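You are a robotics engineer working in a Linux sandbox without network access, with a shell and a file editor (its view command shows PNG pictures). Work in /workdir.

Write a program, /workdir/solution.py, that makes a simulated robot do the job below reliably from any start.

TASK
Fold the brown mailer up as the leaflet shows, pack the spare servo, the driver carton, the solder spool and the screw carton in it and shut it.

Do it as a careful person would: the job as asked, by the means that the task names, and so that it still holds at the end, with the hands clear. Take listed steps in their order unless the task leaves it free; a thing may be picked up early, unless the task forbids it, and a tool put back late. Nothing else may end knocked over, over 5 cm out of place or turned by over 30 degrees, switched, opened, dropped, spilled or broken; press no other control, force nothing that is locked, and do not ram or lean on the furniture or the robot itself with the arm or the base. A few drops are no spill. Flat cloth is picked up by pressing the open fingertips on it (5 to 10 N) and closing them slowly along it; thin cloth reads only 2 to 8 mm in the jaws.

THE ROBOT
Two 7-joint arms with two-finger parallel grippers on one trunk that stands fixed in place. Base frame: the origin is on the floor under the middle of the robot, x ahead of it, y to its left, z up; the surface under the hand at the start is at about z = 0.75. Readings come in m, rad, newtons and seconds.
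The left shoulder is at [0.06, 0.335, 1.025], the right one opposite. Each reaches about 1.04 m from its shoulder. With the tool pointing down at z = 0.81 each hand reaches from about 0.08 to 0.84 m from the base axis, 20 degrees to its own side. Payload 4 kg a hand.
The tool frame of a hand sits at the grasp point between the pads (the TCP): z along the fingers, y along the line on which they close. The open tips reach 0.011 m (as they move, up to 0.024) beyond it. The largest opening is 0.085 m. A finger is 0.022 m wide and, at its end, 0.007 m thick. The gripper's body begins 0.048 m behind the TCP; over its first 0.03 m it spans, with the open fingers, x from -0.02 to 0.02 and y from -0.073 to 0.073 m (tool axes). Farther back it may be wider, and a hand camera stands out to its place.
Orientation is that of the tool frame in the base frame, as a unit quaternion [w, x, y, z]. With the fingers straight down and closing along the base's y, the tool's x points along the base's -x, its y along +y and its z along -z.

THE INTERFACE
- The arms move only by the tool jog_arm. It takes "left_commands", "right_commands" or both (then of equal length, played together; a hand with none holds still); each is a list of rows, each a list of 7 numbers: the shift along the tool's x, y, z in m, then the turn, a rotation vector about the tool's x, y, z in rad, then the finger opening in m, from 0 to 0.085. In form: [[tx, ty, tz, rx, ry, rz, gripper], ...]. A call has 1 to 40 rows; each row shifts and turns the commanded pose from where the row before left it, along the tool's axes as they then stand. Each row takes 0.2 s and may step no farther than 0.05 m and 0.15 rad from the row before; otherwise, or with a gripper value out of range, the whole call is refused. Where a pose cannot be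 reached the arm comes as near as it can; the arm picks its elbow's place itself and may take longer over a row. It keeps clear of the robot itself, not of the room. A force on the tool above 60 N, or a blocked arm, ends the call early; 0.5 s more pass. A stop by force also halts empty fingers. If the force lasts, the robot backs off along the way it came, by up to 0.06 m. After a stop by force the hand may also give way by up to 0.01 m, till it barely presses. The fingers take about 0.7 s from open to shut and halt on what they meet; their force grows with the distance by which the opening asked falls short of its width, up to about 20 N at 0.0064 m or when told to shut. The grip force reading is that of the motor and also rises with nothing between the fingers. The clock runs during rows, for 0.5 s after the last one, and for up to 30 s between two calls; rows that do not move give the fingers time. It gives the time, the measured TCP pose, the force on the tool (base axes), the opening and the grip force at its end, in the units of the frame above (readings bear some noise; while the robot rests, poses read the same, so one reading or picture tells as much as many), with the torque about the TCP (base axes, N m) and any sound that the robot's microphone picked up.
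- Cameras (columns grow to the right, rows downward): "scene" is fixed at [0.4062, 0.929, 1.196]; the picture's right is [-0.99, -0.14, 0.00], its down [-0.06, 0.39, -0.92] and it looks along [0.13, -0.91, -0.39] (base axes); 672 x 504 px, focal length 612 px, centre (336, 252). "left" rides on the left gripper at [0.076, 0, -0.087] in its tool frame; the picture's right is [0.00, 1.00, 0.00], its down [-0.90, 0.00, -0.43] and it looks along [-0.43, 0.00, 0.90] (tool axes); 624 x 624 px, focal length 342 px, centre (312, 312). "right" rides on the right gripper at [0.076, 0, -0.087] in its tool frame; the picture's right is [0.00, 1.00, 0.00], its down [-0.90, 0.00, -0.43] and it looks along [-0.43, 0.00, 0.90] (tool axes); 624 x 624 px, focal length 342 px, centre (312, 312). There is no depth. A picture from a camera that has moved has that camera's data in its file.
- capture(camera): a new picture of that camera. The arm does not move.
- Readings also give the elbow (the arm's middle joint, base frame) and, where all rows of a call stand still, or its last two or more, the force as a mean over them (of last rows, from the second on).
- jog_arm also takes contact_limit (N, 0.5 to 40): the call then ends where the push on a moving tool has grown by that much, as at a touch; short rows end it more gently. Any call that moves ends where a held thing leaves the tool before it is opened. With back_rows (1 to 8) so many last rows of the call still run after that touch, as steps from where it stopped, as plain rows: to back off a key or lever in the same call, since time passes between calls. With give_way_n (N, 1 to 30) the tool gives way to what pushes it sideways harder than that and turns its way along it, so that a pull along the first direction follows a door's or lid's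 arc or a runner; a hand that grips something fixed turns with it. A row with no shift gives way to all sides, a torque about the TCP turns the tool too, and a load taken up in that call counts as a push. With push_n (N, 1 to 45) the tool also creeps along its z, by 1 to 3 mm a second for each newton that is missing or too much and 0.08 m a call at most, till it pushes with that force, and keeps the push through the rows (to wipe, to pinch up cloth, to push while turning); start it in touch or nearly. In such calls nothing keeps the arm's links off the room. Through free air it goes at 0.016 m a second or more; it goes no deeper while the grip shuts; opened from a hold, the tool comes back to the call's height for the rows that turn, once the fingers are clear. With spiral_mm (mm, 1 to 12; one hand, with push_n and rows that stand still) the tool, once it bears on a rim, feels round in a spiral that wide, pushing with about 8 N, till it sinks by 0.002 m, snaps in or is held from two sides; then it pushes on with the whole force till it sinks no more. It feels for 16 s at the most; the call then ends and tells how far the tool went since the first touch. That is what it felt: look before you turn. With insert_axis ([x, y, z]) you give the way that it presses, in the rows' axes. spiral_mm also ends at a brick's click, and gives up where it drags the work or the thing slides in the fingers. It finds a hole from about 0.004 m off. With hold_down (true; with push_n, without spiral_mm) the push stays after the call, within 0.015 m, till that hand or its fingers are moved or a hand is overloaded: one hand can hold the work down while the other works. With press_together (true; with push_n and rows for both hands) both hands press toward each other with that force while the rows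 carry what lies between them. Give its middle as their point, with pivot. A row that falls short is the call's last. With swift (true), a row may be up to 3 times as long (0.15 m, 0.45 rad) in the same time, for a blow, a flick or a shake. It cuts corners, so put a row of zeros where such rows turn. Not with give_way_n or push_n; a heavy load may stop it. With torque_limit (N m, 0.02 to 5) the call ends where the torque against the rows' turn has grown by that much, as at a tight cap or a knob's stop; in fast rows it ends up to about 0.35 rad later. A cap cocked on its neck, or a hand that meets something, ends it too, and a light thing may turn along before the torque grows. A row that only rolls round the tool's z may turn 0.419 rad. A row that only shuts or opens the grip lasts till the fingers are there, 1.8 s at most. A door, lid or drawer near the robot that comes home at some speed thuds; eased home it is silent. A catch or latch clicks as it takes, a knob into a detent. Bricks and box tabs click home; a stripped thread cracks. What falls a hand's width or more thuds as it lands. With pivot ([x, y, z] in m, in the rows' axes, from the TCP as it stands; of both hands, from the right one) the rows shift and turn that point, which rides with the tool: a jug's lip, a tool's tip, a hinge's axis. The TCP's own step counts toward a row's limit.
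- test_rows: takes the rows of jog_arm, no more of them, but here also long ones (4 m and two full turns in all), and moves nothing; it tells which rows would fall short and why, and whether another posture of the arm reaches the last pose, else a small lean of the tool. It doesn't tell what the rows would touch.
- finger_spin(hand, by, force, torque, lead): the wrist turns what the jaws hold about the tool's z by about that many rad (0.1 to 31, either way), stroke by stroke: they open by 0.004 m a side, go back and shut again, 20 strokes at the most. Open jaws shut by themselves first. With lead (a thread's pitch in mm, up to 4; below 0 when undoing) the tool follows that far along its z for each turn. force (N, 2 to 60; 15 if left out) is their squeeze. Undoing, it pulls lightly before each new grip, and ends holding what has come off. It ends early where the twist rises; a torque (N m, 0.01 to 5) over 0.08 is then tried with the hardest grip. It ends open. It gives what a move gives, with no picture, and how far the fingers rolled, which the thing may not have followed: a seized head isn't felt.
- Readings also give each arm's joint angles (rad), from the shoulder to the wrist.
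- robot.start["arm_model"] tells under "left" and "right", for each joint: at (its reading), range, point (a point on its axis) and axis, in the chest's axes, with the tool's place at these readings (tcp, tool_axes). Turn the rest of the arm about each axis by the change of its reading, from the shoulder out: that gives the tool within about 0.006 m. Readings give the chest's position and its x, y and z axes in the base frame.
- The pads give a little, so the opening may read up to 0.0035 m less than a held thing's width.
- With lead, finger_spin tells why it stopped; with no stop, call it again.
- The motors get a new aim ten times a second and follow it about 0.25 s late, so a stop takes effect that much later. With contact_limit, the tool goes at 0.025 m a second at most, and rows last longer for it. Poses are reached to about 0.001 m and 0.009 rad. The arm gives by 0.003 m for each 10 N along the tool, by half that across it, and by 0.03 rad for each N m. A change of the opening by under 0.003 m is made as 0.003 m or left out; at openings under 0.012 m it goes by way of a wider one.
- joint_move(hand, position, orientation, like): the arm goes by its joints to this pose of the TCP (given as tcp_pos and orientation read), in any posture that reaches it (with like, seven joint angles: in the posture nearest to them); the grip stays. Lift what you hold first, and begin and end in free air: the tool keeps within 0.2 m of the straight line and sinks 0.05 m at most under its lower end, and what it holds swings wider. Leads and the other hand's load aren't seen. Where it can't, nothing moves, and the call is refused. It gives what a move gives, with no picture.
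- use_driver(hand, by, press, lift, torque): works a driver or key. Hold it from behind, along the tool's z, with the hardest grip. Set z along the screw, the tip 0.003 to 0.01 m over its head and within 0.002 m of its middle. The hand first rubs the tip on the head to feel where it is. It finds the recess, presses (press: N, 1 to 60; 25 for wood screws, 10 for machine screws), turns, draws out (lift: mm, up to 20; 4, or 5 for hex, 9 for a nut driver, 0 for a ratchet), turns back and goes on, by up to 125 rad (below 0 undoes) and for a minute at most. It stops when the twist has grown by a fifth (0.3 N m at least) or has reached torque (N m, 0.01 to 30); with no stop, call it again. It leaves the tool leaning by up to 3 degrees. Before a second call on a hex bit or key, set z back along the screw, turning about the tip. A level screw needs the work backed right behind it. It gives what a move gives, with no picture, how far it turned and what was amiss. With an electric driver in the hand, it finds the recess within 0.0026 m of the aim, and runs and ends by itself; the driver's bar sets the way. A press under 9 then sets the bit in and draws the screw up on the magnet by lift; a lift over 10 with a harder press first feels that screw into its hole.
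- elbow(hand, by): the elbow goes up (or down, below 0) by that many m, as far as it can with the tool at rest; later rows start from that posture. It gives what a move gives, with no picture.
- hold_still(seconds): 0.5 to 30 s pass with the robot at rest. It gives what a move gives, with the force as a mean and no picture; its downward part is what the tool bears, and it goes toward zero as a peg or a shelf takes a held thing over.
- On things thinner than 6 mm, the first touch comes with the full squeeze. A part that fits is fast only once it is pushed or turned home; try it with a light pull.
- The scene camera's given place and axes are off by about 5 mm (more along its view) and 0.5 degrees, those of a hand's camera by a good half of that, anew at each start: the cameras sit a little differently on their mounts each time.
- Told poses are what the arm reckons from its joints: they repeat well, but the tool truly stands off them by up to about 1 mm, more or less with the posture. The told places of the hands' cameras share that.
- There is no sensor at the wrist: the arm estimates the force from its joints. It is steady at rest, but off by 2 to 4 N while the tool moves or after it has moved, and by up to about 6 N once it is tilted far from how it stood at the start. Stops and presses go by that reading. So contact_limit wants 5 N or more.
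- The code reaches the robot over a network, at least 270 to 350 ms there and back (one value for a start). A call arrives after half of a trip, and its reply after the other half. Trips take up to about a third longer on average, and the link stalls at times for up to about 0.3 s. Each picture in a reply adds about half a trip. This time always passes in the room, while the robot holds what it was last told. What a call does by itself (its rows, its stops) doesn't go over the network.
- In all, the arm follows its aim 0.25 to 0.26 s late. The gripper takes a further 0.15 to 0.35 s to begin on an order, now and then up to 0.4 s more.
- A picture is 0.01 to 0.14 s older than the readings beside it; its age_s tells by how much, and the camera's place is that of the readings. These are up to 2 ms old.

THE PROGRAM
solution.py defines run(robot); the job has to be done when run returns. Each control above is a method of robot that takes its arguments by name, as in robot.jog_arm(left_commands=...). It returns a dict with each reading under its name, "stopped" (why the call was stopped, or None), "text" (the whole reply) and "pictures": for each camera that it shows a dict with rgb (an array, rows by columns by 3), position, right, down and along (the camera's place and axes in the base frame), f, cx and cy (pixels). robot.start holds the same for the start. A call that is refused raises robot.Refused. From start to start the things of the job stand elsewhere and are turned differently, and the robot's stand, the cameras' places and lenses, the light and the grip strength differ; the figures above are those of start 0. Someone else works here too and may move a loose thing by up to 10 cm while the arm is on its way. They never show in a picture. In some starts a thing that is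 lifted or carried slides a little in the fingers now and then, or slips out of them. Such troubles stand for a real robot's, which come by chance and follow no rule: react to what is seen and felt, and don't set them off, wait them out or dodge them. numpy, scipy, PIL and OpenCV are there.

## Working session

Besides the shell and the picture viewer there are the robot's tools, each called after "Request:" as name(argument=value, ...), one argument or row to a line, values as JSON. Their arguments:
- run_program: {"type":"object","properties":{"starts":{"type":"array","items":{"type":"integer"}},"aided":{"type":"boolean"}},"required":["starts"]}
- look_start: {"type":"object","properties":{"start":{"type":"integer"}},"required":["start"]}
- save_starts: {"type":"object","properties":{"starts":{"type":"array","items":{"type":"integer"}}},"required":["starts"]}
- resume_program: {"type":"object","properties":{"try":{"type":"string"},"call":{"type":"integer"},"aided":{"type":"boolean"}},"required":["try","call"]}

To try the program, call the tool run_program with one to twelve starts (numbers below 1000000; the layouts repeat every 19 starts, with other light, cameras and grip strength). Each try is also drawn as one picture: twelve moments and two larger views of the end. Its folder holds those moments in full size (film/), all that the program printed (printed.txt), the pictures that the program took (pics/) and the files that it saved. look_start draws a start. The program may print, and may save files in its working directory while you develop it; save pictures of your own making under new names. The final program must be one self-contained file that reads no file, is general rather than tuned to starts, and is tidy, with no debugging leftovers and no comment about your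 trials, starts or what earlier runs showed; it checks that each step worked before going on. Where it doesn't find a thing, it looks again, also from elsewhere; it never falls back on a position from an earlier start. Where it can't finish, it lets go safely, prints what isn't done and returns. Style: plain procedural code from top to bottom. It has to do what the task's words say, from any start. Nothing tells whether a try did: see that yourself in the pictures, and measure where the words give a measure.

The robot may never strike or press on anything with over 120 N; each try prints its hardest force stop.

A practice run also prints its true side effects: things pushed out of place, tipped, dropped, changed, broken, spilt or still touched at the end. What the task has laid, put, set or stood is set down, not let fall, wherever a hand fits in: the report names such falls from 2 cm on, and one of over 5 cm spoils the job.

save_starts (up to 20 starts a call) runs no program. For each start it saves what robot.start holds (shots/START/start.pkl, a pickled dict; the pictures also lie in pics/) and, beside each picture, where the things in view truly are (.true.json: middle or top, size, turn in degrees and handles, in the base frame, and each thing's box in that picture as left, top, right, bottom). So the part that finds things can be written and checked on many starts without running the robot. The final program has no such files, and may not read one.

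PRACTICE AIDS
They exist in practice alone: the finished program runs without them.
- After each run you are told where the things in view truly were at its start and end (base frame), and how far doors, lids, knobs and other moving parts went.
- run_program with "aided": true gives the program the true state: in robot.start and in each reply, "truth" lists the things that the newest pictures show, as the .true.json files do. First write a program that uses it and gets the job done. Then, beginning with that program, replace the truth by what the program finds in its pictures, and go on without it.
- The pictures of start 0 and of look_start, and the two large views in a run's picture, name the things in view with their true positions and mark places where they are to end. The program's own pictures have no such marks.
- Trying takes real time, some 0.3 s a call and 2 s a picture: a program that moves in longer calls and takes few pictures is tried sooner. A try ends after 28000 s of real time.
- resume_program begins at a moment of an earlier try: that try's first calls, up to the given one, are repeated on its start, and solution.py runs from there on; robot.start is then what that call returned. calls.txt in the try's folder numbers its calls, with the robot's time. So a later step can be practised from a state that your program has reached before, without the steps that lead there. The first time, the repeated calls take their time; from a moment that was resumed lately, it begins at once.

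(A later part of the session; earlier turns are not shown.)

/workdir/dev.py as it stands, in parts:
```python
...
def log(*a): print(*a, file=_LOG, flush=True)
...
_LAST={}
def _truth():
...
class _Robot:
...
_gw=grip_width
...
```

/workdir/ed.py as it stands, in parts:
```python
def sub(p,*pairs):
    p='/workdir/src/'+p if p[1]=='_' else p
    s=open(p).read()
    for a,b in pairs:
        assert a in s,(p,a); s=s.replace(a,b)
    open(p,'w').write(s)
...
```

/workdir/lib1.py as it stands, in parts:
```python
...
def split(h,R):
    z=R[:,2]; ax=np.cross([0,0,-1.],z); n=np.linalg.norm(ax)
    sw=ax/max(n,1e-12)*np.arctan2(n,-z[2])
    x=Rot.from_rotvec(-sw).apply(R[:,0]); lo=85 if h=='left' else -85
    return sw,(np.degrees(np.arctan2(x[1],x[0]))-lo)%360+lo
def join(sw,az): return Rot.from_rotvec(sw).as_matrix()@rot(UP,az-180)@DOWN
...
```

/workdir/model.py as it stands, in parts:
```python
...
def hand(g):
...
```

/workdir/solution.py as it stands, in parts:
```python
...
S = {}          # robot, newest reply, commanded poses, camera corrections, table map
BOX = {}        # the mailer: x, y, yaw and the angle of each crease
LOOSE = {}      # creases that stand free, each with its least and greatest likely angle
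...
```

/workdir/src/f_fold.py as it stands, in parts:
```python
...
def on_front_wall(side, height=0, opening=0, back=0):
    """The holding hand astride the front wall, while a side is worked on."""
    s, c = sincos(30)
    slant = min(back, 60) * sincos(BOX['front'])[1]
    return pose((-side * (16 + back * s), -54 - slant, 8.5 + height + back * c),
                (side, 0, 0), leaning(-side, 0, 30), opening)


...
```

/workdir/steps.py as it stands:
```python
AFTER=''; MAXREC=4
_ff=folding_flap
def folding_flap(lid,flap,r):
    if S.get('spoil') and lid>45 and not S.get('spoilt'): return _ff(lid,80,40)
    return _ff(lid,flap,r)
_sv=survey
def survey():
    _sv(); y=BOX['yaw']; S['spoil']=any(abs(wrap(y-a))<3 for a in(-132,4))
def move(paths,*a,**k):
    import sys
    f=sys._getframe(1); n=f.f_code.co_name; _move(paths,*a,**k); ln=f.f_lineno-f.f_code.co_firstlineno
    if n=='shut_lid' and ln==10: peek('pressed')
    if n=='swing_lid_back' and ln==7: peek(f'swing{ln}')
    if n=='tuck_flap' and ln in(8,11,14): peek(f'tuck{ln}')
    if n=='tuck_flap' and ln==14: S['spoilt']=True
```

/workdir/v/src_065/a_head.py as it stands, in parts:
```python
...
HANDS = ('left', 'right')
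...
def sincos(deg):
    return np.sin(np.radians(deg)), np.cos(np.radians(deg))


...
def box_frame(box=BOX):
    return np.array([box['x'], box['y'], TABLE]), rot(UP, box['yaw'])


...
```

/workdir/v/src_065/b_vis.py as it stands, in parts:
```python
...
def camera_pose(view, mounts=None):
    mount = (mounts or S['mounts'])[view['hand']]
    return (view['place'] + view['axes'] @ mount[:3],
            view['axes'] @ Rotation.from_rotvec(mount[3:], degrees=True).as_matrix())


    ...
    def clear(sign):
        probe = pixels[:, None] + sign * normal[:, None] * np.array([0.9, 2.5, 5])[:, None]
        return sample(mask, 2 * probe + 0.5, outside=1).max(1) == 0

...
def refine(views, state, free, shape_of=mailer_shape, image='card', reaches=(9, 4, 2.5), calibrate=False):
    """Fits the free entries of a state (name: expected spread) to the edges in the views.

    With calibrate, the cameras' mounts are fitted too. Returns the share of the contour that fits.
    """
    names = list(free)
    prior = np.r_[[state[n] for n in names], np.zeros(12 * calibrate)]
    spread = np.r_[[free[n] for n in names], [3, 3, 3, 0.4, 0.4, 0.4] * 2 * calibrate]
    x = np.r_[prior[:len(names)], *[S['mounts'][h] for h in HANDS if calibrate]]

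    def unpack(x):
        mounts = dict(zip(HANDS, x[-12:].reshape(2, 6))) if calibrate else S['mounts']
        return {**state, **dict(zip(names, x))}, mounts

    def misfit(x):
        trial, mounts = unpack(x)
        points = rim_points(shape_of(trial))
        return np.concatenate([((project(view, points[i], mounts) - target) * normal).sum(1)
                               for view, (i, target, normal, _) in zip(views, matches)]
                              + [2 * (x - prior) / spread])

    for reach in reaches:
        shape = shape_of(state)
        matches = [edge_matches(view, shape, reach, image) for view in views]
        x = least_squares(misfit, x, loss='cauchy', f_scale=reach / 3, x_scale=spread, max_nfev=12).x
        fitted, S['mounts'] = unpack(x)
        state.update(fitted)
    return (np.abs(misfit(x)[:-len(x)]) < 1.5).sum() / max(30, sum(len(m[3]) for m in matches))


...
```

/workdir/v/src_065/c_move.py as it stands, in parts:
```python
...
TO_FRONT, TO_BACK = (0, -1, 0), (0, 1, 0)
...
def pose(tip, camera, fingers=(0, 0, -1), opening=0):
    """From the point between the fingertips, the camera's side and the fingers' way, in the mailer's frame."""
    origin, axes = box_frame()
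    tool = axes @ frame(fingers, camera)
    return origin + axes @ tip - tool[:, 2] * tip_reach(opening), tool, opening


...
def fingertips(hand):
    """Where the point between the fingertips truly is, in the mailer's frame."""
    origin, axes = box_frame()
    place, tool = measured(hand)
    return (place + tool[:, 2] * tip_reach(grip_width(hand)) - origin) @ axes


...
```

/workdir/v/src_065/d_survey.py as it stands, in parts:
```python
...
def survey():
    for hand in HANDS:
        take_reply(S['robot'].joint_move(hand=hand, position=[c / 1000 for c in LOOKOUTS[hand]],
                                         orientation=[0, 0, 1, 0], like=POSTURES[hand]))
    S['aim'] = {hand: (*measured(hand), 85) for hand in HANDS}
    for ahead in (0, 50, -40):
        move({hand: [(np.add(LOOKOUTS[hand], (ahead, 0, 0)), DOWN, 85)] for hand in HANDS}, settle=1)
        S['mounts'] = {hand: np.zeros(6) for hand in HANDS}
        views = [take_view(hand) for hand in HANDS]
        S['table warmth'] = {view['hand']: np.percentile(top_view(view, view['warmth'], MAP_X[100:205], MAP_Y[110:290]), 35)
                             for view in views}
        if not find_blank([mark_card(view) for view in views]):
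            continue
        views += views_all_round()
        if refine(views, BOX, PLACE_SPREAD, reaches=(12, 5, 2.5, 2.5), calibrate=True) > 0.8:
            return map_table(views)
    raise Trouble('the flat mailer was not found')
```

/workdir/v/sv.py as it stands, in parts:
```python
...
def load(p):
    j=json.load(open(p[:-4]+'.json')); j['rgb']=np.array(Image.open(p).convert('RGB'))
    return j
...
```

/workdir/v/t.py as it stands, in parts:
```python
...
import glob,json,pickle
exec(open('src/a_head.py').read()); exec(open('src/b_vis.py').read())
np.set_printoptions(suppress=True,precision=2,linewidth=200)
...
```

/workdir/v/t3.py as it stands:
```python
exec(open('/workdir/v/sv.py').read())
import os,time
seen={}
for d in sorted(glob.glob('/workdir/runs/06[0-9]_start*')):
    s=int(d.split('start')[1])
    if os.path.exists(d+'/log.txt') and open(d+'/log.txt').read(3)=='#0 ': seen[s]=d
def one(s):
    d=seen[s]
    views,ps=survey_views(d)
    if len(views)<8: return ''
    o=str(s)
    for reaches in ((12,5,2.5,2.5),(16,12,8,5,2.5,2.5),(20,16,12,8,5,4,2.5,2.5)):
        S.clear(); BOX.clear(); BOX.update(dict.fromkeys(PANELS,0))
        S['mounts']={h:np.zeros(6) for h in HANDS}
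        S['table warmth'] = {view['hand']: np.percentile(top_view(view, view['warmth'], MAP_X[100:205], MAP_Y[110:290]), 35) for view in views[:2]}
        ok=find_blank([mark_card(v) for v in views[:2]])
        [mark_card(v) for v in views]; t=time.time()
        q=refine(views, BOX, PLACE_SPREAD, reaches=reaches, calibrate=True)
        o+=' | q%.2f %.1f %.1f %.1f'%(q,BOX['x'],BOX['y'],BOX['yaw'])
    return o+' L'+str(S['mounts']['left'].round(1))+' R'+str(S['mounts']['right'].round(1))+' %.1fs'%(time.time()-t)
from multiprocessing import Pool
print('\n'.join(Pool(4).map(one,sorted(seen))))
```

```bash
cd /workdir && head -c 4500 runs/069_start5/log.txt | cut -c1-230; echo; echo ------; grep -A12 "^#2" runs/069_start24/log.txt | head -24 | cut -c1-250
```

```text
#0 find the flat mailer call 0 t=0
 edge 234.0 err -0.3,-0.7,0.1 | 
#1 slide it to where there is room call 27 t=71
 look@32 q0.9 (389,251,-92)  err 0.3,-0.5,0.5 | 
 look@40 q0.94 (366,203,-90)  err -0.3,-1.6,-0.1 | 
#2 fold up the front wall call 40 t=93
 look@44 q0.99 (367,202,-90)  err 0.8,-0.7,-0.2 | 
  press left [-0.7  6.8 29.2] [ 1.7 18.8  8.3]
  kinked [ 1.7 19.1  8.3] F[-0.6  7.5 28.9] [ 24.2 -94.5  47.5] F[ 1.4 -4.5 -0.3]
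 look@62 q0.98 (367,203,-90) FW~88 err 0.1,-0.4,-0.1 | FW=85 LFE=-7 RFE=-7
#3 fold up the back wall call 62 t=161
  press right [ 2.2 -0.7 15. ] [ -2.3 -11.5   7.2]
  kinked [  1.7 215.5  28.6] F[-0.1  4.7  0.6] [ -3.6 -19.5   6.9] F[ 1.4 -8.5 14.9]
 look@82 q0.8 (369,201,-87) TF~49 LID~-0 err -0.5,-1.5,-0.5 | TF=52
  press right [ 0.1 -1.3 25.1] [165.6   0.2   8.2]
   !!100 stopped in row 3 (right hand): LTT
 look@103 q0.78 (368,201,-87) BW~93 FW~79 err 0.2,-0.7,-0.4 | 
#4 fold in the left ears call 103 t=292
 look@106 q0.76 (368,200,-87) BW~91 LID~3 FW~79 err 0.7,-1.2,-0.4 | FW=79 RBE=-30 TF=6
 look@111 q0.77 (376,201,-90) BW~89 LID~2 err 0.7,-0.8,-0.1 | BW=91 FW=90
 look@121 q0.81 (377,203,-90) BW~84 LID~1 LFE~87 LBE~87 err 0.4,-0.2,0.1 | BW=84 LBE=86 LFE=88
 look@125 q0.52 (376,202,-90) BW~84 LID~1 err -0.2,-1.7,-0.4 | 
#5 fold in the right ears call 125 t=338
 look@128 q0.7 (378,202,-90) BW~83 LID~3 FW~85 err 0.3,-0.1,0.0 | FW=86
 look@133 q0.7 (375,318,-91) BW~82 LID~4 err 0.0,-0.9,-0.8 | FW=90
 look@143 q0.85 (375,319,-91) BW~86 LID~-1 RFE~87 RBE~87 err -0.5,-1.1,-0.7 | RBE=85 RFE=88
 look@147 q0.64 (373,319,-91) BW~85 LID~-1 err -0.3,-2.0,-0.1 | 
#6 lock the left side wall call 147 t=393
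 look@150 q0.85 (373,319,-91) BW~85 LID~-1 FW~86 err 0.3,-2.0,-0.1 | FW=86
 look@155 q0.83 (376,203,-90) BW~84 LID~0 err 0.2,-0.7,-0.1 | FW=90
  g roll_side 72.1
 look@170 q0.79 (377,207,-90) BW~90 LID~2 LOW~43 err 0.1,-1.4,-0.8 | BW=90 LIW=65
  g roll_side 9.2
 look@185 q0.83 (376,209,-90) BW~88 LID~3 LOW~51 err -0.2,-1.1,-0.4 | LIW=76
  g roll_side 71.7
   !!198 stopped in row 3 (left hand): LTT
 look@201 q0.82 (378,212,-91) BW~91 LID~-1 LOW~50 err -0.1,-0.5,-0.9 | 
TROUBLE 201 <run_path>.Trouble: a side wall does not lock in its slots
 peek trouble err -0.1,-0.5,-0.9 | LOW=52 LWT=30 l:[-166.3  -42.8  149.4] F[ 1.1  0.1 -1.2] g0.0 r:[ 15.5 -53.8   8.3] F[-0.8  2.3  8.8] g2.7
 look@210 q0.61 (377,212,-90) BW~89 LID~1 LOW~50 err 0.2,-3.0,0.3 | 
#6 lock the left side wall call 210 t=583
 look@214 q0.81 (379,211,-91) BW~91 LID~-1 FW~86 err 0.6,-1.4,-0.7 | FW=86
 look@219 q0.82 (375,209,-91) BW~89 LID~-0 err -0.7,-1.0,-0.7 | FW=90
  g roll_side 72.4
   !!232 stopped in row 3 (left hand): LTT
 look@235 q0.82 (377,217,-91) MOVED BW~90 LID~2 LOW~48 err 0.3,-1.2,-0.3 | LOW=50
  g roll_side 66.6
 look@250 q0.84 (377,226,-92) MOVED BW~89 LID~2 LOW~50 err -0.1,-1.5,-0.9 | LOW=52
  g roll_side 72.1
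 look@265 q0.83 (379,235,-93) MOVED BW~88 LID~2 LOW~50 err 0.6,0.0,-0.6 | LWT=32
TROUBLE 265 <run_path>.Trouble: a side wall does not lock in its slots
 peek trouble err 0.6,0.0,-0.6 |  l:[-159.7  -42.1  147.8] F[-1.2  0.1 -0.1] g0.0 r:[ 21.7 -54.1   8.4] F[1.5 0.2 9.9] g3.1
 look@274 q0.67 (380,236,-92) BW~88 LID~3 LOW~50 err -0.1,-1.4,0.1 | 
#6 lock the left side wall call 274 t=786
 look@278 q0.77 (379,236,-92) BW~89 LID~0 FW~86 err 0.3,-1.5,-0.5 | FW=86
 look@283 q0.76 (375,210,-90) MOVED BW~85 LID~3 err -1.7,-1.2,-0.5 | BW=86 FW=90 LOW=50
  g roll_side 72.4
   !!296 stopped in row 3 (left hand): LTT
 look@299 q0.82 (376,217,-91) BW~90 LID~2 LOW~48 err 0.4,-1.0,-0.7 | BW=91
  g roll_side 66.0
 look@314 q0.83 (377,223,-91) BW~89 LID~2 LOW~51 err 0.1,-1.1,-0.2 | BW=89 LOW=52
  g roll_side 72.1
 look@329 q0.84 (379,230,-92) MOVED BW~89 LID~1 LOW~51 err 0.6,-1.3,-0.8 | LWT=34
TROUBLE 329 <run_path>.Trouble: a side wall does not lock in its slots
 peek trouble err 0.6,-1.3,-0.8 |  l:[-160.5  -42.7  147.9] F[-0.7  0.8 -0.3] g0.0 r:[ 19.4 -53.3   8.6] F[-0.4  2.2  8.9] g2.7
 look@339 q0.67 (380,231,-91) BW~88 LID~2 LOW~51 err -0.1,-1.4,-0.1 | 
#6 lock the left side wall call 339 t=987
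 look@343 q0.77 (379,231,-92) BW~89 LID~0 FW~86 err 0.1,-1.6,-0.7 | FW=86
 look@348 q0.76 (375,209,-91) BW~86 LID~3 err -1.0,-0.5,-0.6 | BW=87 FW=90 LOW=50
  g roll_side 72.4
   !!361 stopped in row 3 (left hand): LTT
 look@364 q0.82 (375,217,-91) BW~90 LID~1 LOW~48 err 0.4,-0.3,-0.5 | BW=91
  g roll_side 72.1
 look@379 q0.84 (377,224,-91) MOVED BW~90 LID~1 LOW~51 err 0.3,-0.6,-0.2 | LOW=52
  g roll_side 72.1
 look@394 q0.82 (380,230,-92

------
#2 fold up the front wall call 40 t=73
 look@44 q0.97 (371,206,-90)  err -0.9,-0.7,0.3 | 
  press left [-1.3  5.7 28.6] [-0.4 21.5  7.9]
   !!54 stopped in row 4 (left hand): the force on the tool passed its limit at 60 N (the readings are from after the stop)
TROUBLE 54 <run_path>.Trouble: a move was stopped: stopped in row 4 (left hand): the force on the tool passed its limit at 60 N (th
 peek trouble err -1.9,-3.7,-0.7 |  l:[-0.5 22.4  8.7] F[ 0.9 -0.   3.1] g85.3 r:[  24.9 -120.9    0.3] F[1.9 1.9 2.5] g0.0
 look@61 q0.93 (375,204,-89) FW~6 err -0.1,-0.1,0.2 | 
#2 fold up the front wall call 61 t=112
 look@65 q0.62 (375,205,-89)  err -1.3,-0.4,0.2 | 
  press left [-1.   5.1 29.9] [ 0.5 20.4  8.1]
  kinked [ 0.7 21.4  8.1] F[-0.3  5.7 29.3] [ 25.2 -94.   44.9] F[ 0.2 -3.8 -1.9]
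 look@82 q0.9 (375,205,-88) FW~76 err -1.5,0.3,0.6 | FW=87 LFE=-11 RFE=-11
#3 fold up the back wall call 82 t=180
  press right [ 2.2 -0.7 14.4] [ -1.6 -11.2   6.9]
  kinked [ -0.4 218.2  26.5] F[0.3 6.  1.9] [ -3.5 -19.    6.6] F[ 2.1 -8.  14.5]
 look@101 q0.76 (377,201,-87) TF~46 LID~1 err 1.5,-1.0,0.5 | TF=47
  press right [-0.3 -0.7 24.8] [166.    1.2   8. ]
   !!118 stopped in row 3 (right hand): LTT
 look@121 q0.67 (377,203,-86) BW~92 FW~82 err 0.2,-0.1,0.7 | LBE=-28
#4 fold in the left ears call 121 t=303
```

```bash
cd /workdir && ls runs/069_start5/film runs/069_start5/look1* ; sed -n 156,175p runs/069_start5/calls.txt | cut -c1-150; python3 - <<'E'
import cv2,numpy as np,glob
d='/workdir/runs/069_start5/'
a=[cv2.imread(d+f) for f in ('look155.jpg','look170.jpg','look185.jpg')]
cv2.imwrite('/workdir/v/a.png',np.hstack(a))
E
```

```text
runs/069_start5/look103.jpg
runs/069_start5/look106.jpg
runs/069_start5/look111.jpg
runs/069_start5/look121.jpg
runs/069_start5/look125.jpg
runs/069_start5/look128.jpg
runs/069_start5/look133.jpg
runs/069_start5/look143.jpg
runs/069_start5/look147.jpg
runs/069_start5/look150.jpg
runs/069_start5/look155.jpg
runs/069_start5/look170.jpg
runs/069_start5/look185.jpg

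runs/069_start5/film:
00_0s.png
01_51s.png
02_86s.png
03_127s.png
04_202s.png
05_310s.png
06_437s.png
07_600s.png
08_813s.png
09_956s.png
10_1079s.png
11_1193s.png
156 413.3 s jog_arm
157 418.2 s jog_arm
158 422.3 s jog_arm
159 426.2 s jog_arm
160 428.0 s jog_arm
161 429.5 s jog_arm
162 431.4 s jog_arm
163 436.8 s jog_arm
164 440.4 s jog_arm
165 442.8 s jog_arm
166 452.0 s jog_arm
167 459.6 s jog_arm
168 462.1 s jog_arm
169 466.5 s jog_arm
170 466.9 s capture
171 469.4 s jog_arm
172 474.3 s jog_arm
173 478.4 s jog_arm
174 482.2 s jog_arm
175 484.1 s jog_arm
```

View /workdir/v/a.png

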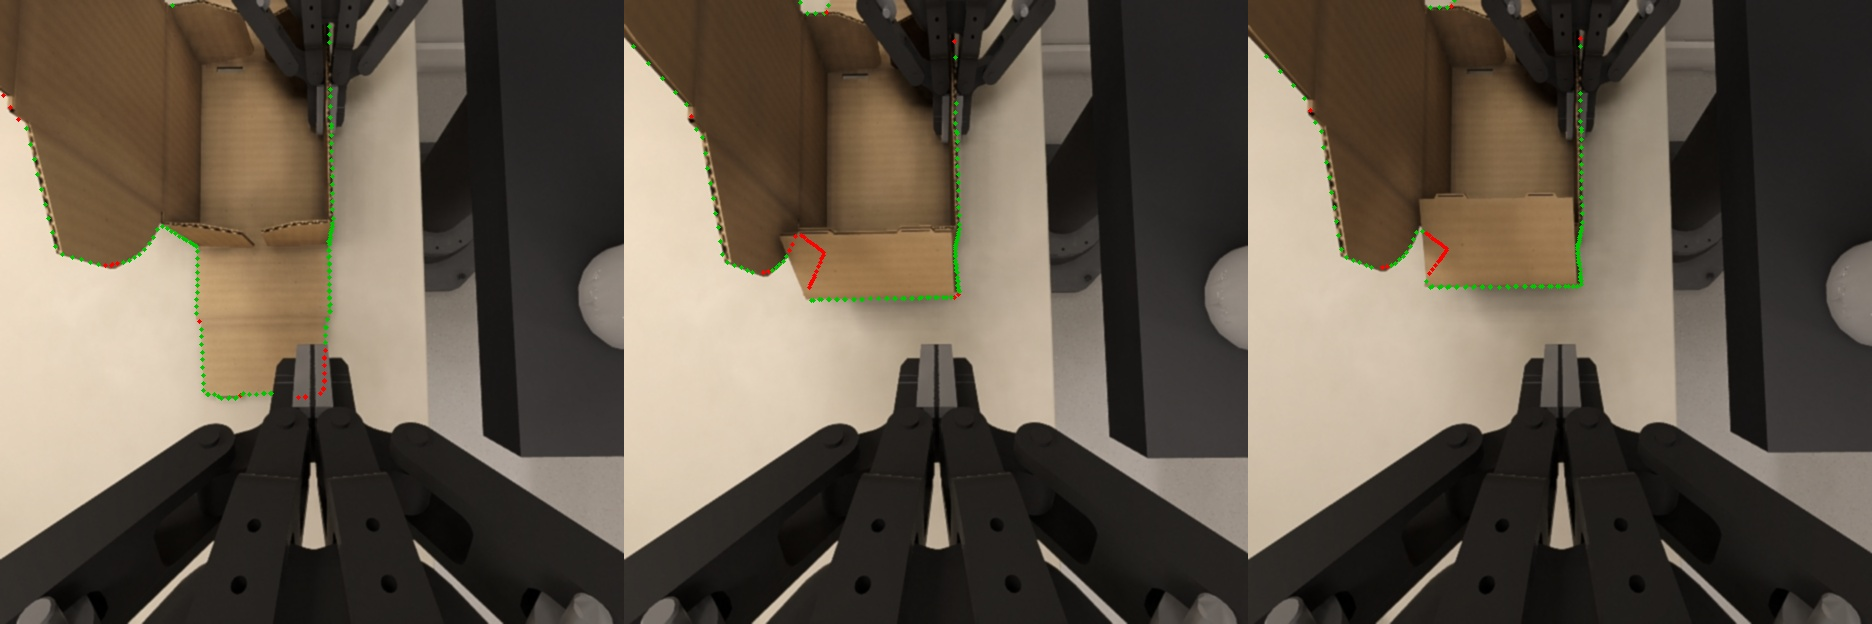

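```bash
cd /workdir && python3 - <<'E'
import cv2,numpy as np,glob
d='/workdir/runs/069_start5/film/'
a=[cv2.imread(d+f) for f in ('06_437s.png','08_813s.png')]
print(a[0].shape)
cv2.imwrite('/workdir/v/a.png',cv2.resize(a[0],None,fx=2,fy=2,interpolation=cv2.INTER_CUBIC))
E
grep -h "g roll_side" runs/06[0-9]_start*/log.txt | awk '{print $3}' | sort -n | uniq -c | tr '\n' ';'; grep -l "g roll_side [1-7][0-9]" runs/0[4-6]*/log.txt
```

```text
(400, 640, 3)
     10 9.1;     25 9.2;     12 9.3;      1 9.4;      8 9.5;     17 9.6;      6 9.7;      1 10.1;      4 35.3;      1 42.3;      1 43.1;      1 46.8;      1 47.3;      1 49.7;      1 52.4;      1 52.9;      1 66.0;      1 66.6;      1 71.7;      5 72.1;      3 72.4;runs/060_start13/log.txt
runs/061_start33/log.txt
runs/063_start33/log.txt
runs/069_start5/log.txt
```

View /workdir/v/a.png

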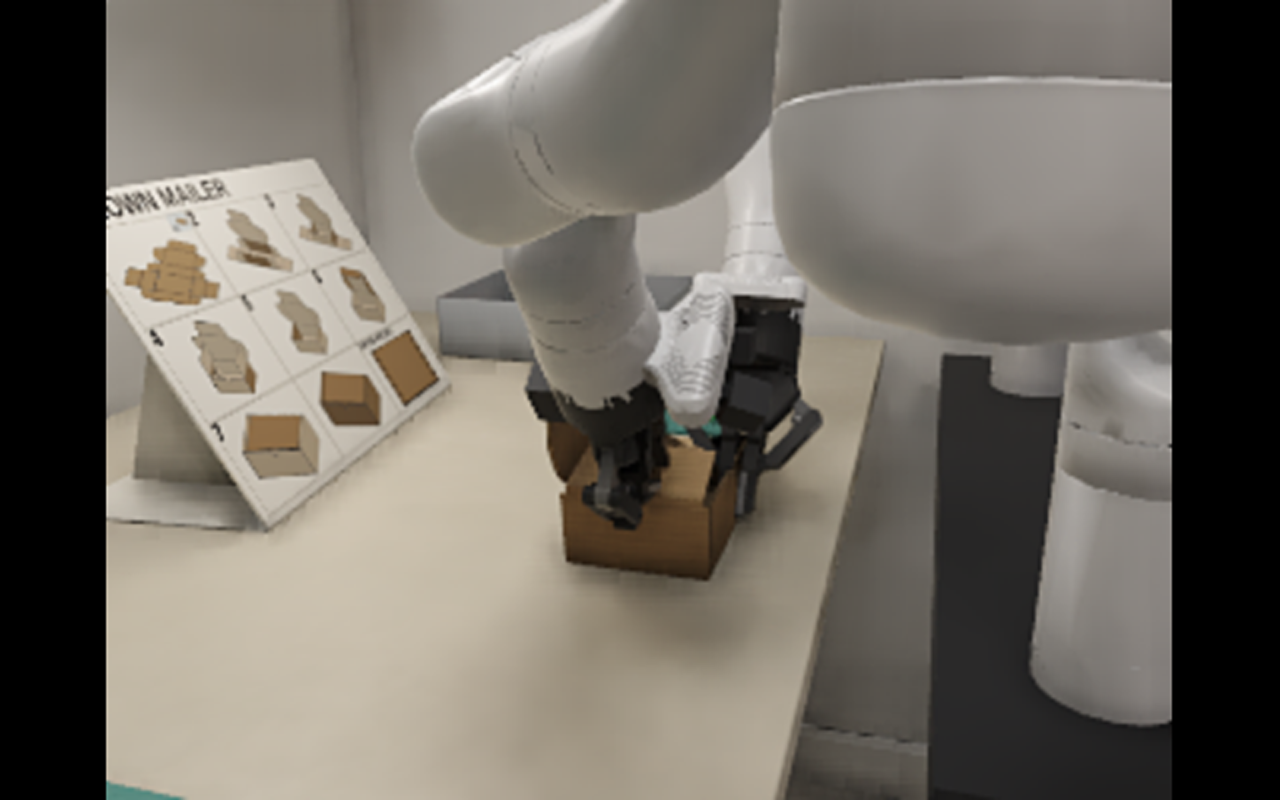

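```bash
cd /workdir && sed -n 70,140p dev.py; cat mk.py; cat steps0.py; cat ed.py
```

```text
def move(paths,*a,**k):
    import sys
    _move(paths,*a,**k)
    f=sys._getframe(1)
    if f.f_code.co_name in _PK: peek(f'{f.f_code.co_name[:6]}{f.f_lineno-f.f_code.co_firstlineno}',_CAMS)
_CAMS=['scene']
_fs=find_spare
def find_spare(view,name,near,radius,*a):
    r=_fs(view,name,near,radius,*a); t=_T.get(name); s='none'
    if r and t:
        A=rot(UP,t['yaw'])[:2,:2]; e=(r['middle']-1000*np.array(t['centre'][:2]))@A
        s=f"err{e} yaw{(np.degrees(np.arctan2(*r['axis'][::-1]))-t['yaw']+90)%180-90:.0f} m{int(r['marked'])} f{r['floor']}"
    if t and (radius==80 or not r): s+=f" true{(1000*np.array(t['centre'])-box_frame()[0])@box_frame()[1]} {t['yaw']:.0f} tilt{t['tilt']}"
    log(f'  {name[:6]}@{_N[0]} r{radius}',s); return r
_lo=lower
def lower(h,*a):
    r=_lo(h,*a); log(f'  lower {r:.1f}',S['reply'][h+'_ft_force']); return r
_rec=recover
def recover(c):
    log('TROUBLE',_N[0],traceback.format_exc().strip().split('\n')[-1][:120])
    try: peek('trouble',('scene',))
    except Exception as e: log(' nopeek',e)
    _rec(c); _NREC[0]+=1
    if _NREC[0]>=MAXREC: raise RuntimeError('enough')
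_NREC=[0]; MAXREC=5
def _wrap(k,st):
    def f(*a):
        s={k:v for k,v in S.items() if k not in('robot','reply')}
        s['loose']=dict(LOOSE)
        if 'room' in s: s['room']=np.clip(np.round(s['room']),-120,120).astype(np.int8)
        import os
        if not os.path.exists(f'state{k}.txt'):
            open(f'state{k}.txt','wb').write(base64.b64encode(zlib.compress(pickle.dumps((s,dict(BOX),_N[0])))))
        log(f"#{k} {st[0]} call {_N[0]} t={S['reply']['time']:.0f}")
        st[2](*a)
        if k==0: log(' edge',S['edge'],_truth())
    return (st[0],st[1],f,*st[3:])
def run(robot):
    S.update(robot=_Robot(robot), reply=robot.start); BOX.update(dict.fromkeys(PANELS,0))
    global LAST; FIRST=0
    if STATES and robot.start['time']>1:
        _,FIRST,LAST,STATE=min(STATES,key=lambda s:abs(s[0]-robot.start['time']))
        s,b,_N[0]=pickle.loads(zlib.decompress(base64.b64decode(STATE))); LOOSE.update(s.pop('loose',{})); S.update(s); BOX.update(b); S['room']=S['room'].astype(np.float32)
    try:
        left=work_through([_wrap(k,st) for k,st in enumerate(list_steps())][FIRST:LAST+1])
        log('END t=',S['reply']['time'],'LEFT' if left else '',[s[0] for s in left][:1])
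        exec(AFTER)
    except Exception as e:
        log('FAIL',_N[0],traceback.format_exc()[-500:] if not isinstance(e,RuntimeError) else e); print('FAIL',e)
"mk.py [last] | mk.py RUN:first:last ... : dev build (state chosen by the robot's time)"
import sys,glob,re
src=''.join(open(f).read() for f in sorted(glob.glob('src/[a-x]_*.py')))
last=99; states=[]
for a in sys.argv[1:]:
    if ':' not in a: last=int(a); continue
    run,first,l=a.split(':'); d=glob.glob(f'runs/{run}')[0]
    line=[x for x in open(f'{d}/log.txt') if x.startswith(f'#{first} ')][0]; print(d,line.strip())
    states.append((float(re.search(r't=(\d+)',line).group(1)),int(first),int(l),open(f'{d}/state{first}.txt').read()))
open('solution.py','w').write(src+open('dev.py').read()+open('steps.py').read()+f'\nLAST={last}\nSTATES={states!r}\n')
compile(open('solution.py').read(),'s','exec')
AFTER=''
def sub(p,*pairs):
    p='/workdir/src/'+p if p[1]=='_' else p
    s=open(p).read()
    for a,b in pairs:
        assert a in s,(p,a); s=s.replace(a,b)
    open(p,'w').write(s)
def cut(p,start,end,new):
    p='/workdir/src/'+p; s=open(p).read(); a=s.index(start); b=s.index(end,a+1) if end else len(s)
    open(p,'w').write(s[:a]+new+s[b:])
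```

```bash
cd /workdir && cp steps.py steps_spoil.py && cat > e.py <<'E'
from ed import *
sub('b_vis.py',
('''    mount = (mounts or S['mounts'])[view['hand']]
    return (view['place'] + view['axes'] @ mount[:3],
            view['axes'] @ Rotation.from_rotvec(mount[3:], degrees=True).as_matrix())
''','''    """A mount is the camera's shift and turn on the hand, and the tilt by which the arm misjudges the hand."""
    shift, turn, tilt = np.split((mounts or S['mounts'])[view['hand']], (3, 6))
    turn, tilt = Rotation.from_rotvec([turn, [*tilt, 0]], degrees=True).as_matrix()
    return view['place'] + view['axes'] @ shift, tilt @ view['axes'] @ turn
'''),
("np.zeros(12 * calibrate)","np.zeros(16 * calibrate)"),
("[3, 3, 3, 0.4, 0.4, 0.4] * 2","[3, 3, 3, 0.4, 0.4, 0.4, 0.08, 0.08] * 2"),
("x[-12:].reshape(2, 6)","x[-16:].reshape(2, 8)"))
sub('d_survey.py',("np.zeros(6)","np.zeros(8)"),("calibrate=True) > 0.8","calibrate=True) > 0.75"))
E
python3 e.py; sed -i 's/np.zeros(6)/np.zeros(8)/; s/for reaches in .*/for reaches in ((12,5,2.5,2.5),(12,8,5,2.5,2.5)):/; s/Pool(4)/Pool(2)/; s/round(1)/round(2)/g' v/t3.py; sed -i '1a np.set_printoptions(suppress=True,linewidth=200)' v/t3.py; OMP_NUM_THREADS=1 python3 v/t3.py | cut -c1-190
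cat > mkx.py <<'E'
"mkx.py RUN look_call step : experiment build; x.py defines exp()"
import sys,glob,pickle,base64,zlib,numpy as np
src=''.join(open(f).read() for f in sorted(glob.glob('src/[a-x]_*.py')))
d='runs/'+sys.argv[1]
st=open(f'{d}/state{sys.argv[2]}.txt').read()
open('solution.py','w').write(src+open('dev.py').read()+open('x.py').read()+f'''
STATE={st!r}
def run(robot):
    S.update(robot=_Robot(robot), reply=robot.start)
    s,b,_N[0]=pickle.loads(zlib.decompress(base64.b64decode(STATE))); LOOSE.update(s.pop('loose',{{}})); S.update(s); BOX.update(b); S['room']=S['room'].astype(np.float32)
    S['mounts']={{h:np.r_[m,0,0][:8] for h,m in S['mounts'].items()}}
    try: exp()
    except Exception as e: log('FAIL',traceback.format_exc()[-500:]); print('FAIL',e)
''')
compile(open('solution.py').read(),'s','exec')
E
python3 - <<'E'
import pickle
f=open('/workdir/runs/069_start5/looks.pkl','rb')
while True:
    try: r=pickle.load(f)
    except EOFError: break
    if r[0] in(170,): print(r[0],{k:round(float(v),2) for k,v in r[1].items()})
E
```

```text
1 | q0.95 366.6 245.4 -114.5 | q0.95 366.6 245.4 -114.5 L[-0.06 -2.76 -1.62 -0.13 -0.07  0.21  0.19  0.01] R[ 0.87  2.3  -9.58  0.14  0.15 -0.09  0.05  0.06] 0.7s
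5 | q0.96 388.8 251.3 -91.3 | q0.96 388.8 251.3 -91.3 L[-0.27  0.58 -2.44 -0.11  0.09  0.15  0.09  0.09] R[ 1.16 -0.74  0.67 -0.3   0.07 -0.12 -0.01 -0.18] 0.7s
7 | q0.95 321.2 161.8 -108.4 | q0.95 321.2 161.8 -108.4 L[-0.28  0.81 -3.56 -0.02 -0.05  0.09 -0.17  0.18] R[ 0.01 -0.12 -6.08  0.11  0.02 -0.04  0.11  0.07] 0.7s
8 | q0.95 403.5 183.4 -50.5 | q0.95 403.4 183.4 -50.5 L[-2.48  0.75  0.78  0.23  0.06  0.11  0.06  0.11] R[-2.57  0.17 -1.93 -0.23  0.14  0.05 -0.01  0.25] 0.8s
9 | q0.96 455.7 70.4 4.4 | q0.96 455.6 70.4 4.4 L[ 2.09 -0.05 -0.96 -0.36 -0.02 -0.03  0.04 -0.03] R[-0.38 -0.05  4.76 -0.06  0.42 -0.03 -0.07  0.01] 0.6s
10 | q0.94 329.2 33.3 -115.3 | q0.94 329.2 33.3 -115.3 L[-3.14 -1.6   1.73 -0.11  0.11 -0.27  0.11 -0.02] R[-1.01 -0.66 -2.97  0.46 -0.24 -0.11 -0.07  0.09] 0.7s
11 | q0.94 366.7 148.9 -123.3 | q0.94 366.7 148.8 -123.3 L[ 3.81 -1.63 -0.02 -0.06 -0.1  -0.41  0.16  0.1 ] R[ 2.08 -1.65 -2.21  0.1  -0.04  0.49 -0.08  0.04] 0.7s
12 | q0.94 490.1 140.9 -156.1 | q0.94 490.1 140.9 -156.1 L[ 2.2   1.54 -3.95 -0.29 -0.3   0.36  0.28 -0.01] R[ 0.01  0.83 -1.07  0.27 -0.3  -0.27  0.16 -0.02] 0.8s
13 | q0.95 350.9 162.7 27.9 | q0.94 350.9 162.7 27.9 L[-0.41 -1.48  1.33  0.07 -0.01 -0.03  0.   -0.11] R[ 0.61 -2.26  2.21  0.09  0.1  -0.01 -0.08 -0.  ] 0.6s
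15 | q0.95 484.7 121.7 -52.9 | q0.94 484.7 121.7 -52.9 L[ 1.15  2.28 -0.45 -0.16  0.12  0.08  0.03  0.12] R[ 0.56  1.83 -2.29 -0.45  0.02 -0.01 -0.09  0.02] 0.7s
16 | q0.96 416.5 99.5 -95.8 | q0.96 416.5 99.5 -95.8 L[-1.46  1.15  3.26 -0.03  0.21  0.1   0.19  0.01] R[-0.71  2.47  1.26  0.11 -0.18  0.28  0.22  0.12] 0.7s
17 | q0.94 357.8 184.4 -124.4 | q0.94 357.8 184.4 -124.4 L[-0.89  3.9  -4.55 -0.34 -0.26 -0.19  0.24  0.24] R[-1.27  2.28 -2.66  0.07 -0.07 -0.11  0.15  0.1 ] 0.7s
18 | q0.96 330.0 221.5 -76.2 | q0.96 330.0 221.5 -76.2 L[ 1.87 -2.4  -2.2   0.24 -0.07  0.02  0.06  0.22] R[-0.46 -1.68 -2.12  0.04 -0.09 -0.29  0.06  0.01] 0.7s
19 | q0.93 461.2 171.9 61.2 | q0.93 461.2 171.9 61.2 L[-0.54  1.14  0.72  0.01 -0.06  0.09  0.   -0.15] R[-2.33 -3.45  3.59  0.09  0.25 -0.18  0.07  0.01] 0.6s
20 | q0.94 368.2 245.9 -114.9 | q0.94 368.2 245.9 -114.9 L[-0.82  0.01 -3.01  0.29 -0.03  0.69 -0.01 -0.22] R[ 0.25 -2.78  0.36 -0.38 -0.01  0.56 -0.52  0.54] 0.8s
21 | q0.95 435.6 207.4 -159.0 | q0.95 435.7 207.4 -159.0 L[-2.95  2.76  2.02 -0.06 -0.    0.08  0.1  -0.16] R[ 0.88 -0.23  0.35  0.18 -0.21 -0.1   0.1  -0.01] 0.7s
22 | q0.94 432.1 143.1 -131.8 | q0.95 432.1 143.1 -131.8 L[-1.2   1.17 -2.24 -0.07 -0.06 -0.25  0.08  0.03] R[ 2.08 -0.46 -7.53  0.16 -0.01  0.23  0.1   0.06] 0.7s
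23 | q0.95 403.2 150.1 -27.3 | q0.95 403.2 150.1 -27.3 L[-2.51 -0.41 -2.73  0.2   0.33 -0.06 -0.02 -0.02] R[-0.6  -1.37 -1.06  0.17  0.15  0.28  0.02  0.07] 0.7s
24 | q0.97 389.7 250.7 -91.6 | q0.96 389.7 250.7 -91.6 L[-2.53 -0.95 -6.91  0.1   0.08 -0.03 -0.06 -0.13] R[ 0.98 -1.09 -1.93 -0.21 -0.04 -0.17 -0.02  0.12] 0.7s
25 | q0.93 438.9 160.3 -168.5 | q0.93 438.9 160.3 -168.5 L[-0.62 -1.13  5.75 -0.34 -0.12  0.2   0.18  0.02] R[ 1.29  0.04 -3.77  0.04 -0.13 -0.36  0.21 -0.04] 0.7s
26 | q0.95 320.4 163.3 -108.4 | q0.94 320.4 163.3 -108.4 L[-1.17 -0.44 -0.32  0.33 -0.02 -0.23  0.18  0.02] R[-3.7   1.78 -4.43  0.12 -0.14 -0.09  0.11  0.01] 0.7s
28 | q0.96 455.0 71.0 4.5 | q0.96 454.9 71.0 4.5 L[-0.39  0.07  0.13  0.06  0.21  0.05 -0.09 -0.13] R[-4.06 -4.28 -3.44 -0.14  0.07 -0.19 -0.15 -0.09] 0.7s
31 | q0.95 489.8 140.0 -156.1 | q0.95 489.7 140.0 -156.1 L[ 1.18 -2.59 -0.61  0.02 -0.32  0.    0.1   0.07] R[ 2.31  0.36 -2.83 -0.17 -0.2   0.13  0.09  0.14] 0.7s
33 | q0.95 358.5 237.7 -82.5 | q0.95 358.6 237.7 -82.5 L[ 0.81  1.06  0.98  0.01  0.04 -0.33  0.11  0.1 ] R[ 2.18 -1.12 -0.38  0.04 -0.36 -0.41 -0.04  0.11] 0.7s
170 {'base': 0.0, 'front': 90.0, 'back': 83.54, 'lid': 0.06, 'flap': 4.0, ('front ear', -1): 87.0, ('back ear', -1): 87.0, ('outer', -1): 90.0, ('top', -1): 80.0, ('inner', -1): 100.0, ('wing', -1): 0.0, ('front ear', 1): 87.0, ('back ear', 1): 87.0, ('outer', 1): 0.0, ('top', 1): 0.0, ('inner', 1): 0.0, ('wing', 1): 0.0, 'x': 376.3, 'y': 202.77, 'yaw': -90.11}
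```

```bash
cd /workdir && cat > x.py <<'E'
AFTER=''
def setup():
    global at,under,astride,side,worker,keeper
    BOX.update({'front': 90.0, 'back': 90, 'lid': 0.06, 'x': 376.3, 'y': 202.77, 'yaw': -90.11})
    side=-1; worker,keeper='left','right'
    def at(out, z, lean, opening, across, along, v, nod):
        (s, c), (ns, nc) = sincos(lean), sincos(nod)
        return pose((side * (out + across * c - along * s), v, z - across * s - along * c),
                    TO_FRONT, (-side * s * nc, ns, -c * nc), opening)
    def under(out, z, opening=0): return at(out, z, 40, opening, opening / 2 + 13, 6, -8, 0)
    def astride(out, z, opening, lean=0, v=15, nod=15): return at(out, z, lean, opening, -opening / 2, 0, v, nod)
    S['aim']={'left':under(83+92*sincos(110)[1],1.5+92*sincos(110)[0],36),'right':on_front_wall(-1,-7)}
def pk(t):
    _LAST.clear(); _T.clear()
    for c in ('scene','left','right'): S['robot'].capture(camera=c)
    log(t,_N[0],' '.join(w for w in _truth().split() if w[0] in 'LBF' or ',' in w),*[f"{h[0]}:{fingertips(h)} F{np.array(S['reply'][h+'_ft_force'])@box_frame()[1]} g{_gw(h):.1f}" for h in HANDS])
def exp():
    setup(); pk('start')
    for p in [(85, 48, 36, 38, -4, 3),(85,44,38,29,1,6.5),(85, 40, 40, 20, 6, 10),(85,35,42,13,9,12),(85,30,44,7,12,13),(85, 25, 46),(85,19,42),(85,13,38)]:
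        move({worker:[astride(*p)]},step=5); pk(str(p))
E
python3 mkx.py 069_start5 6
```

```text
(no output)
```

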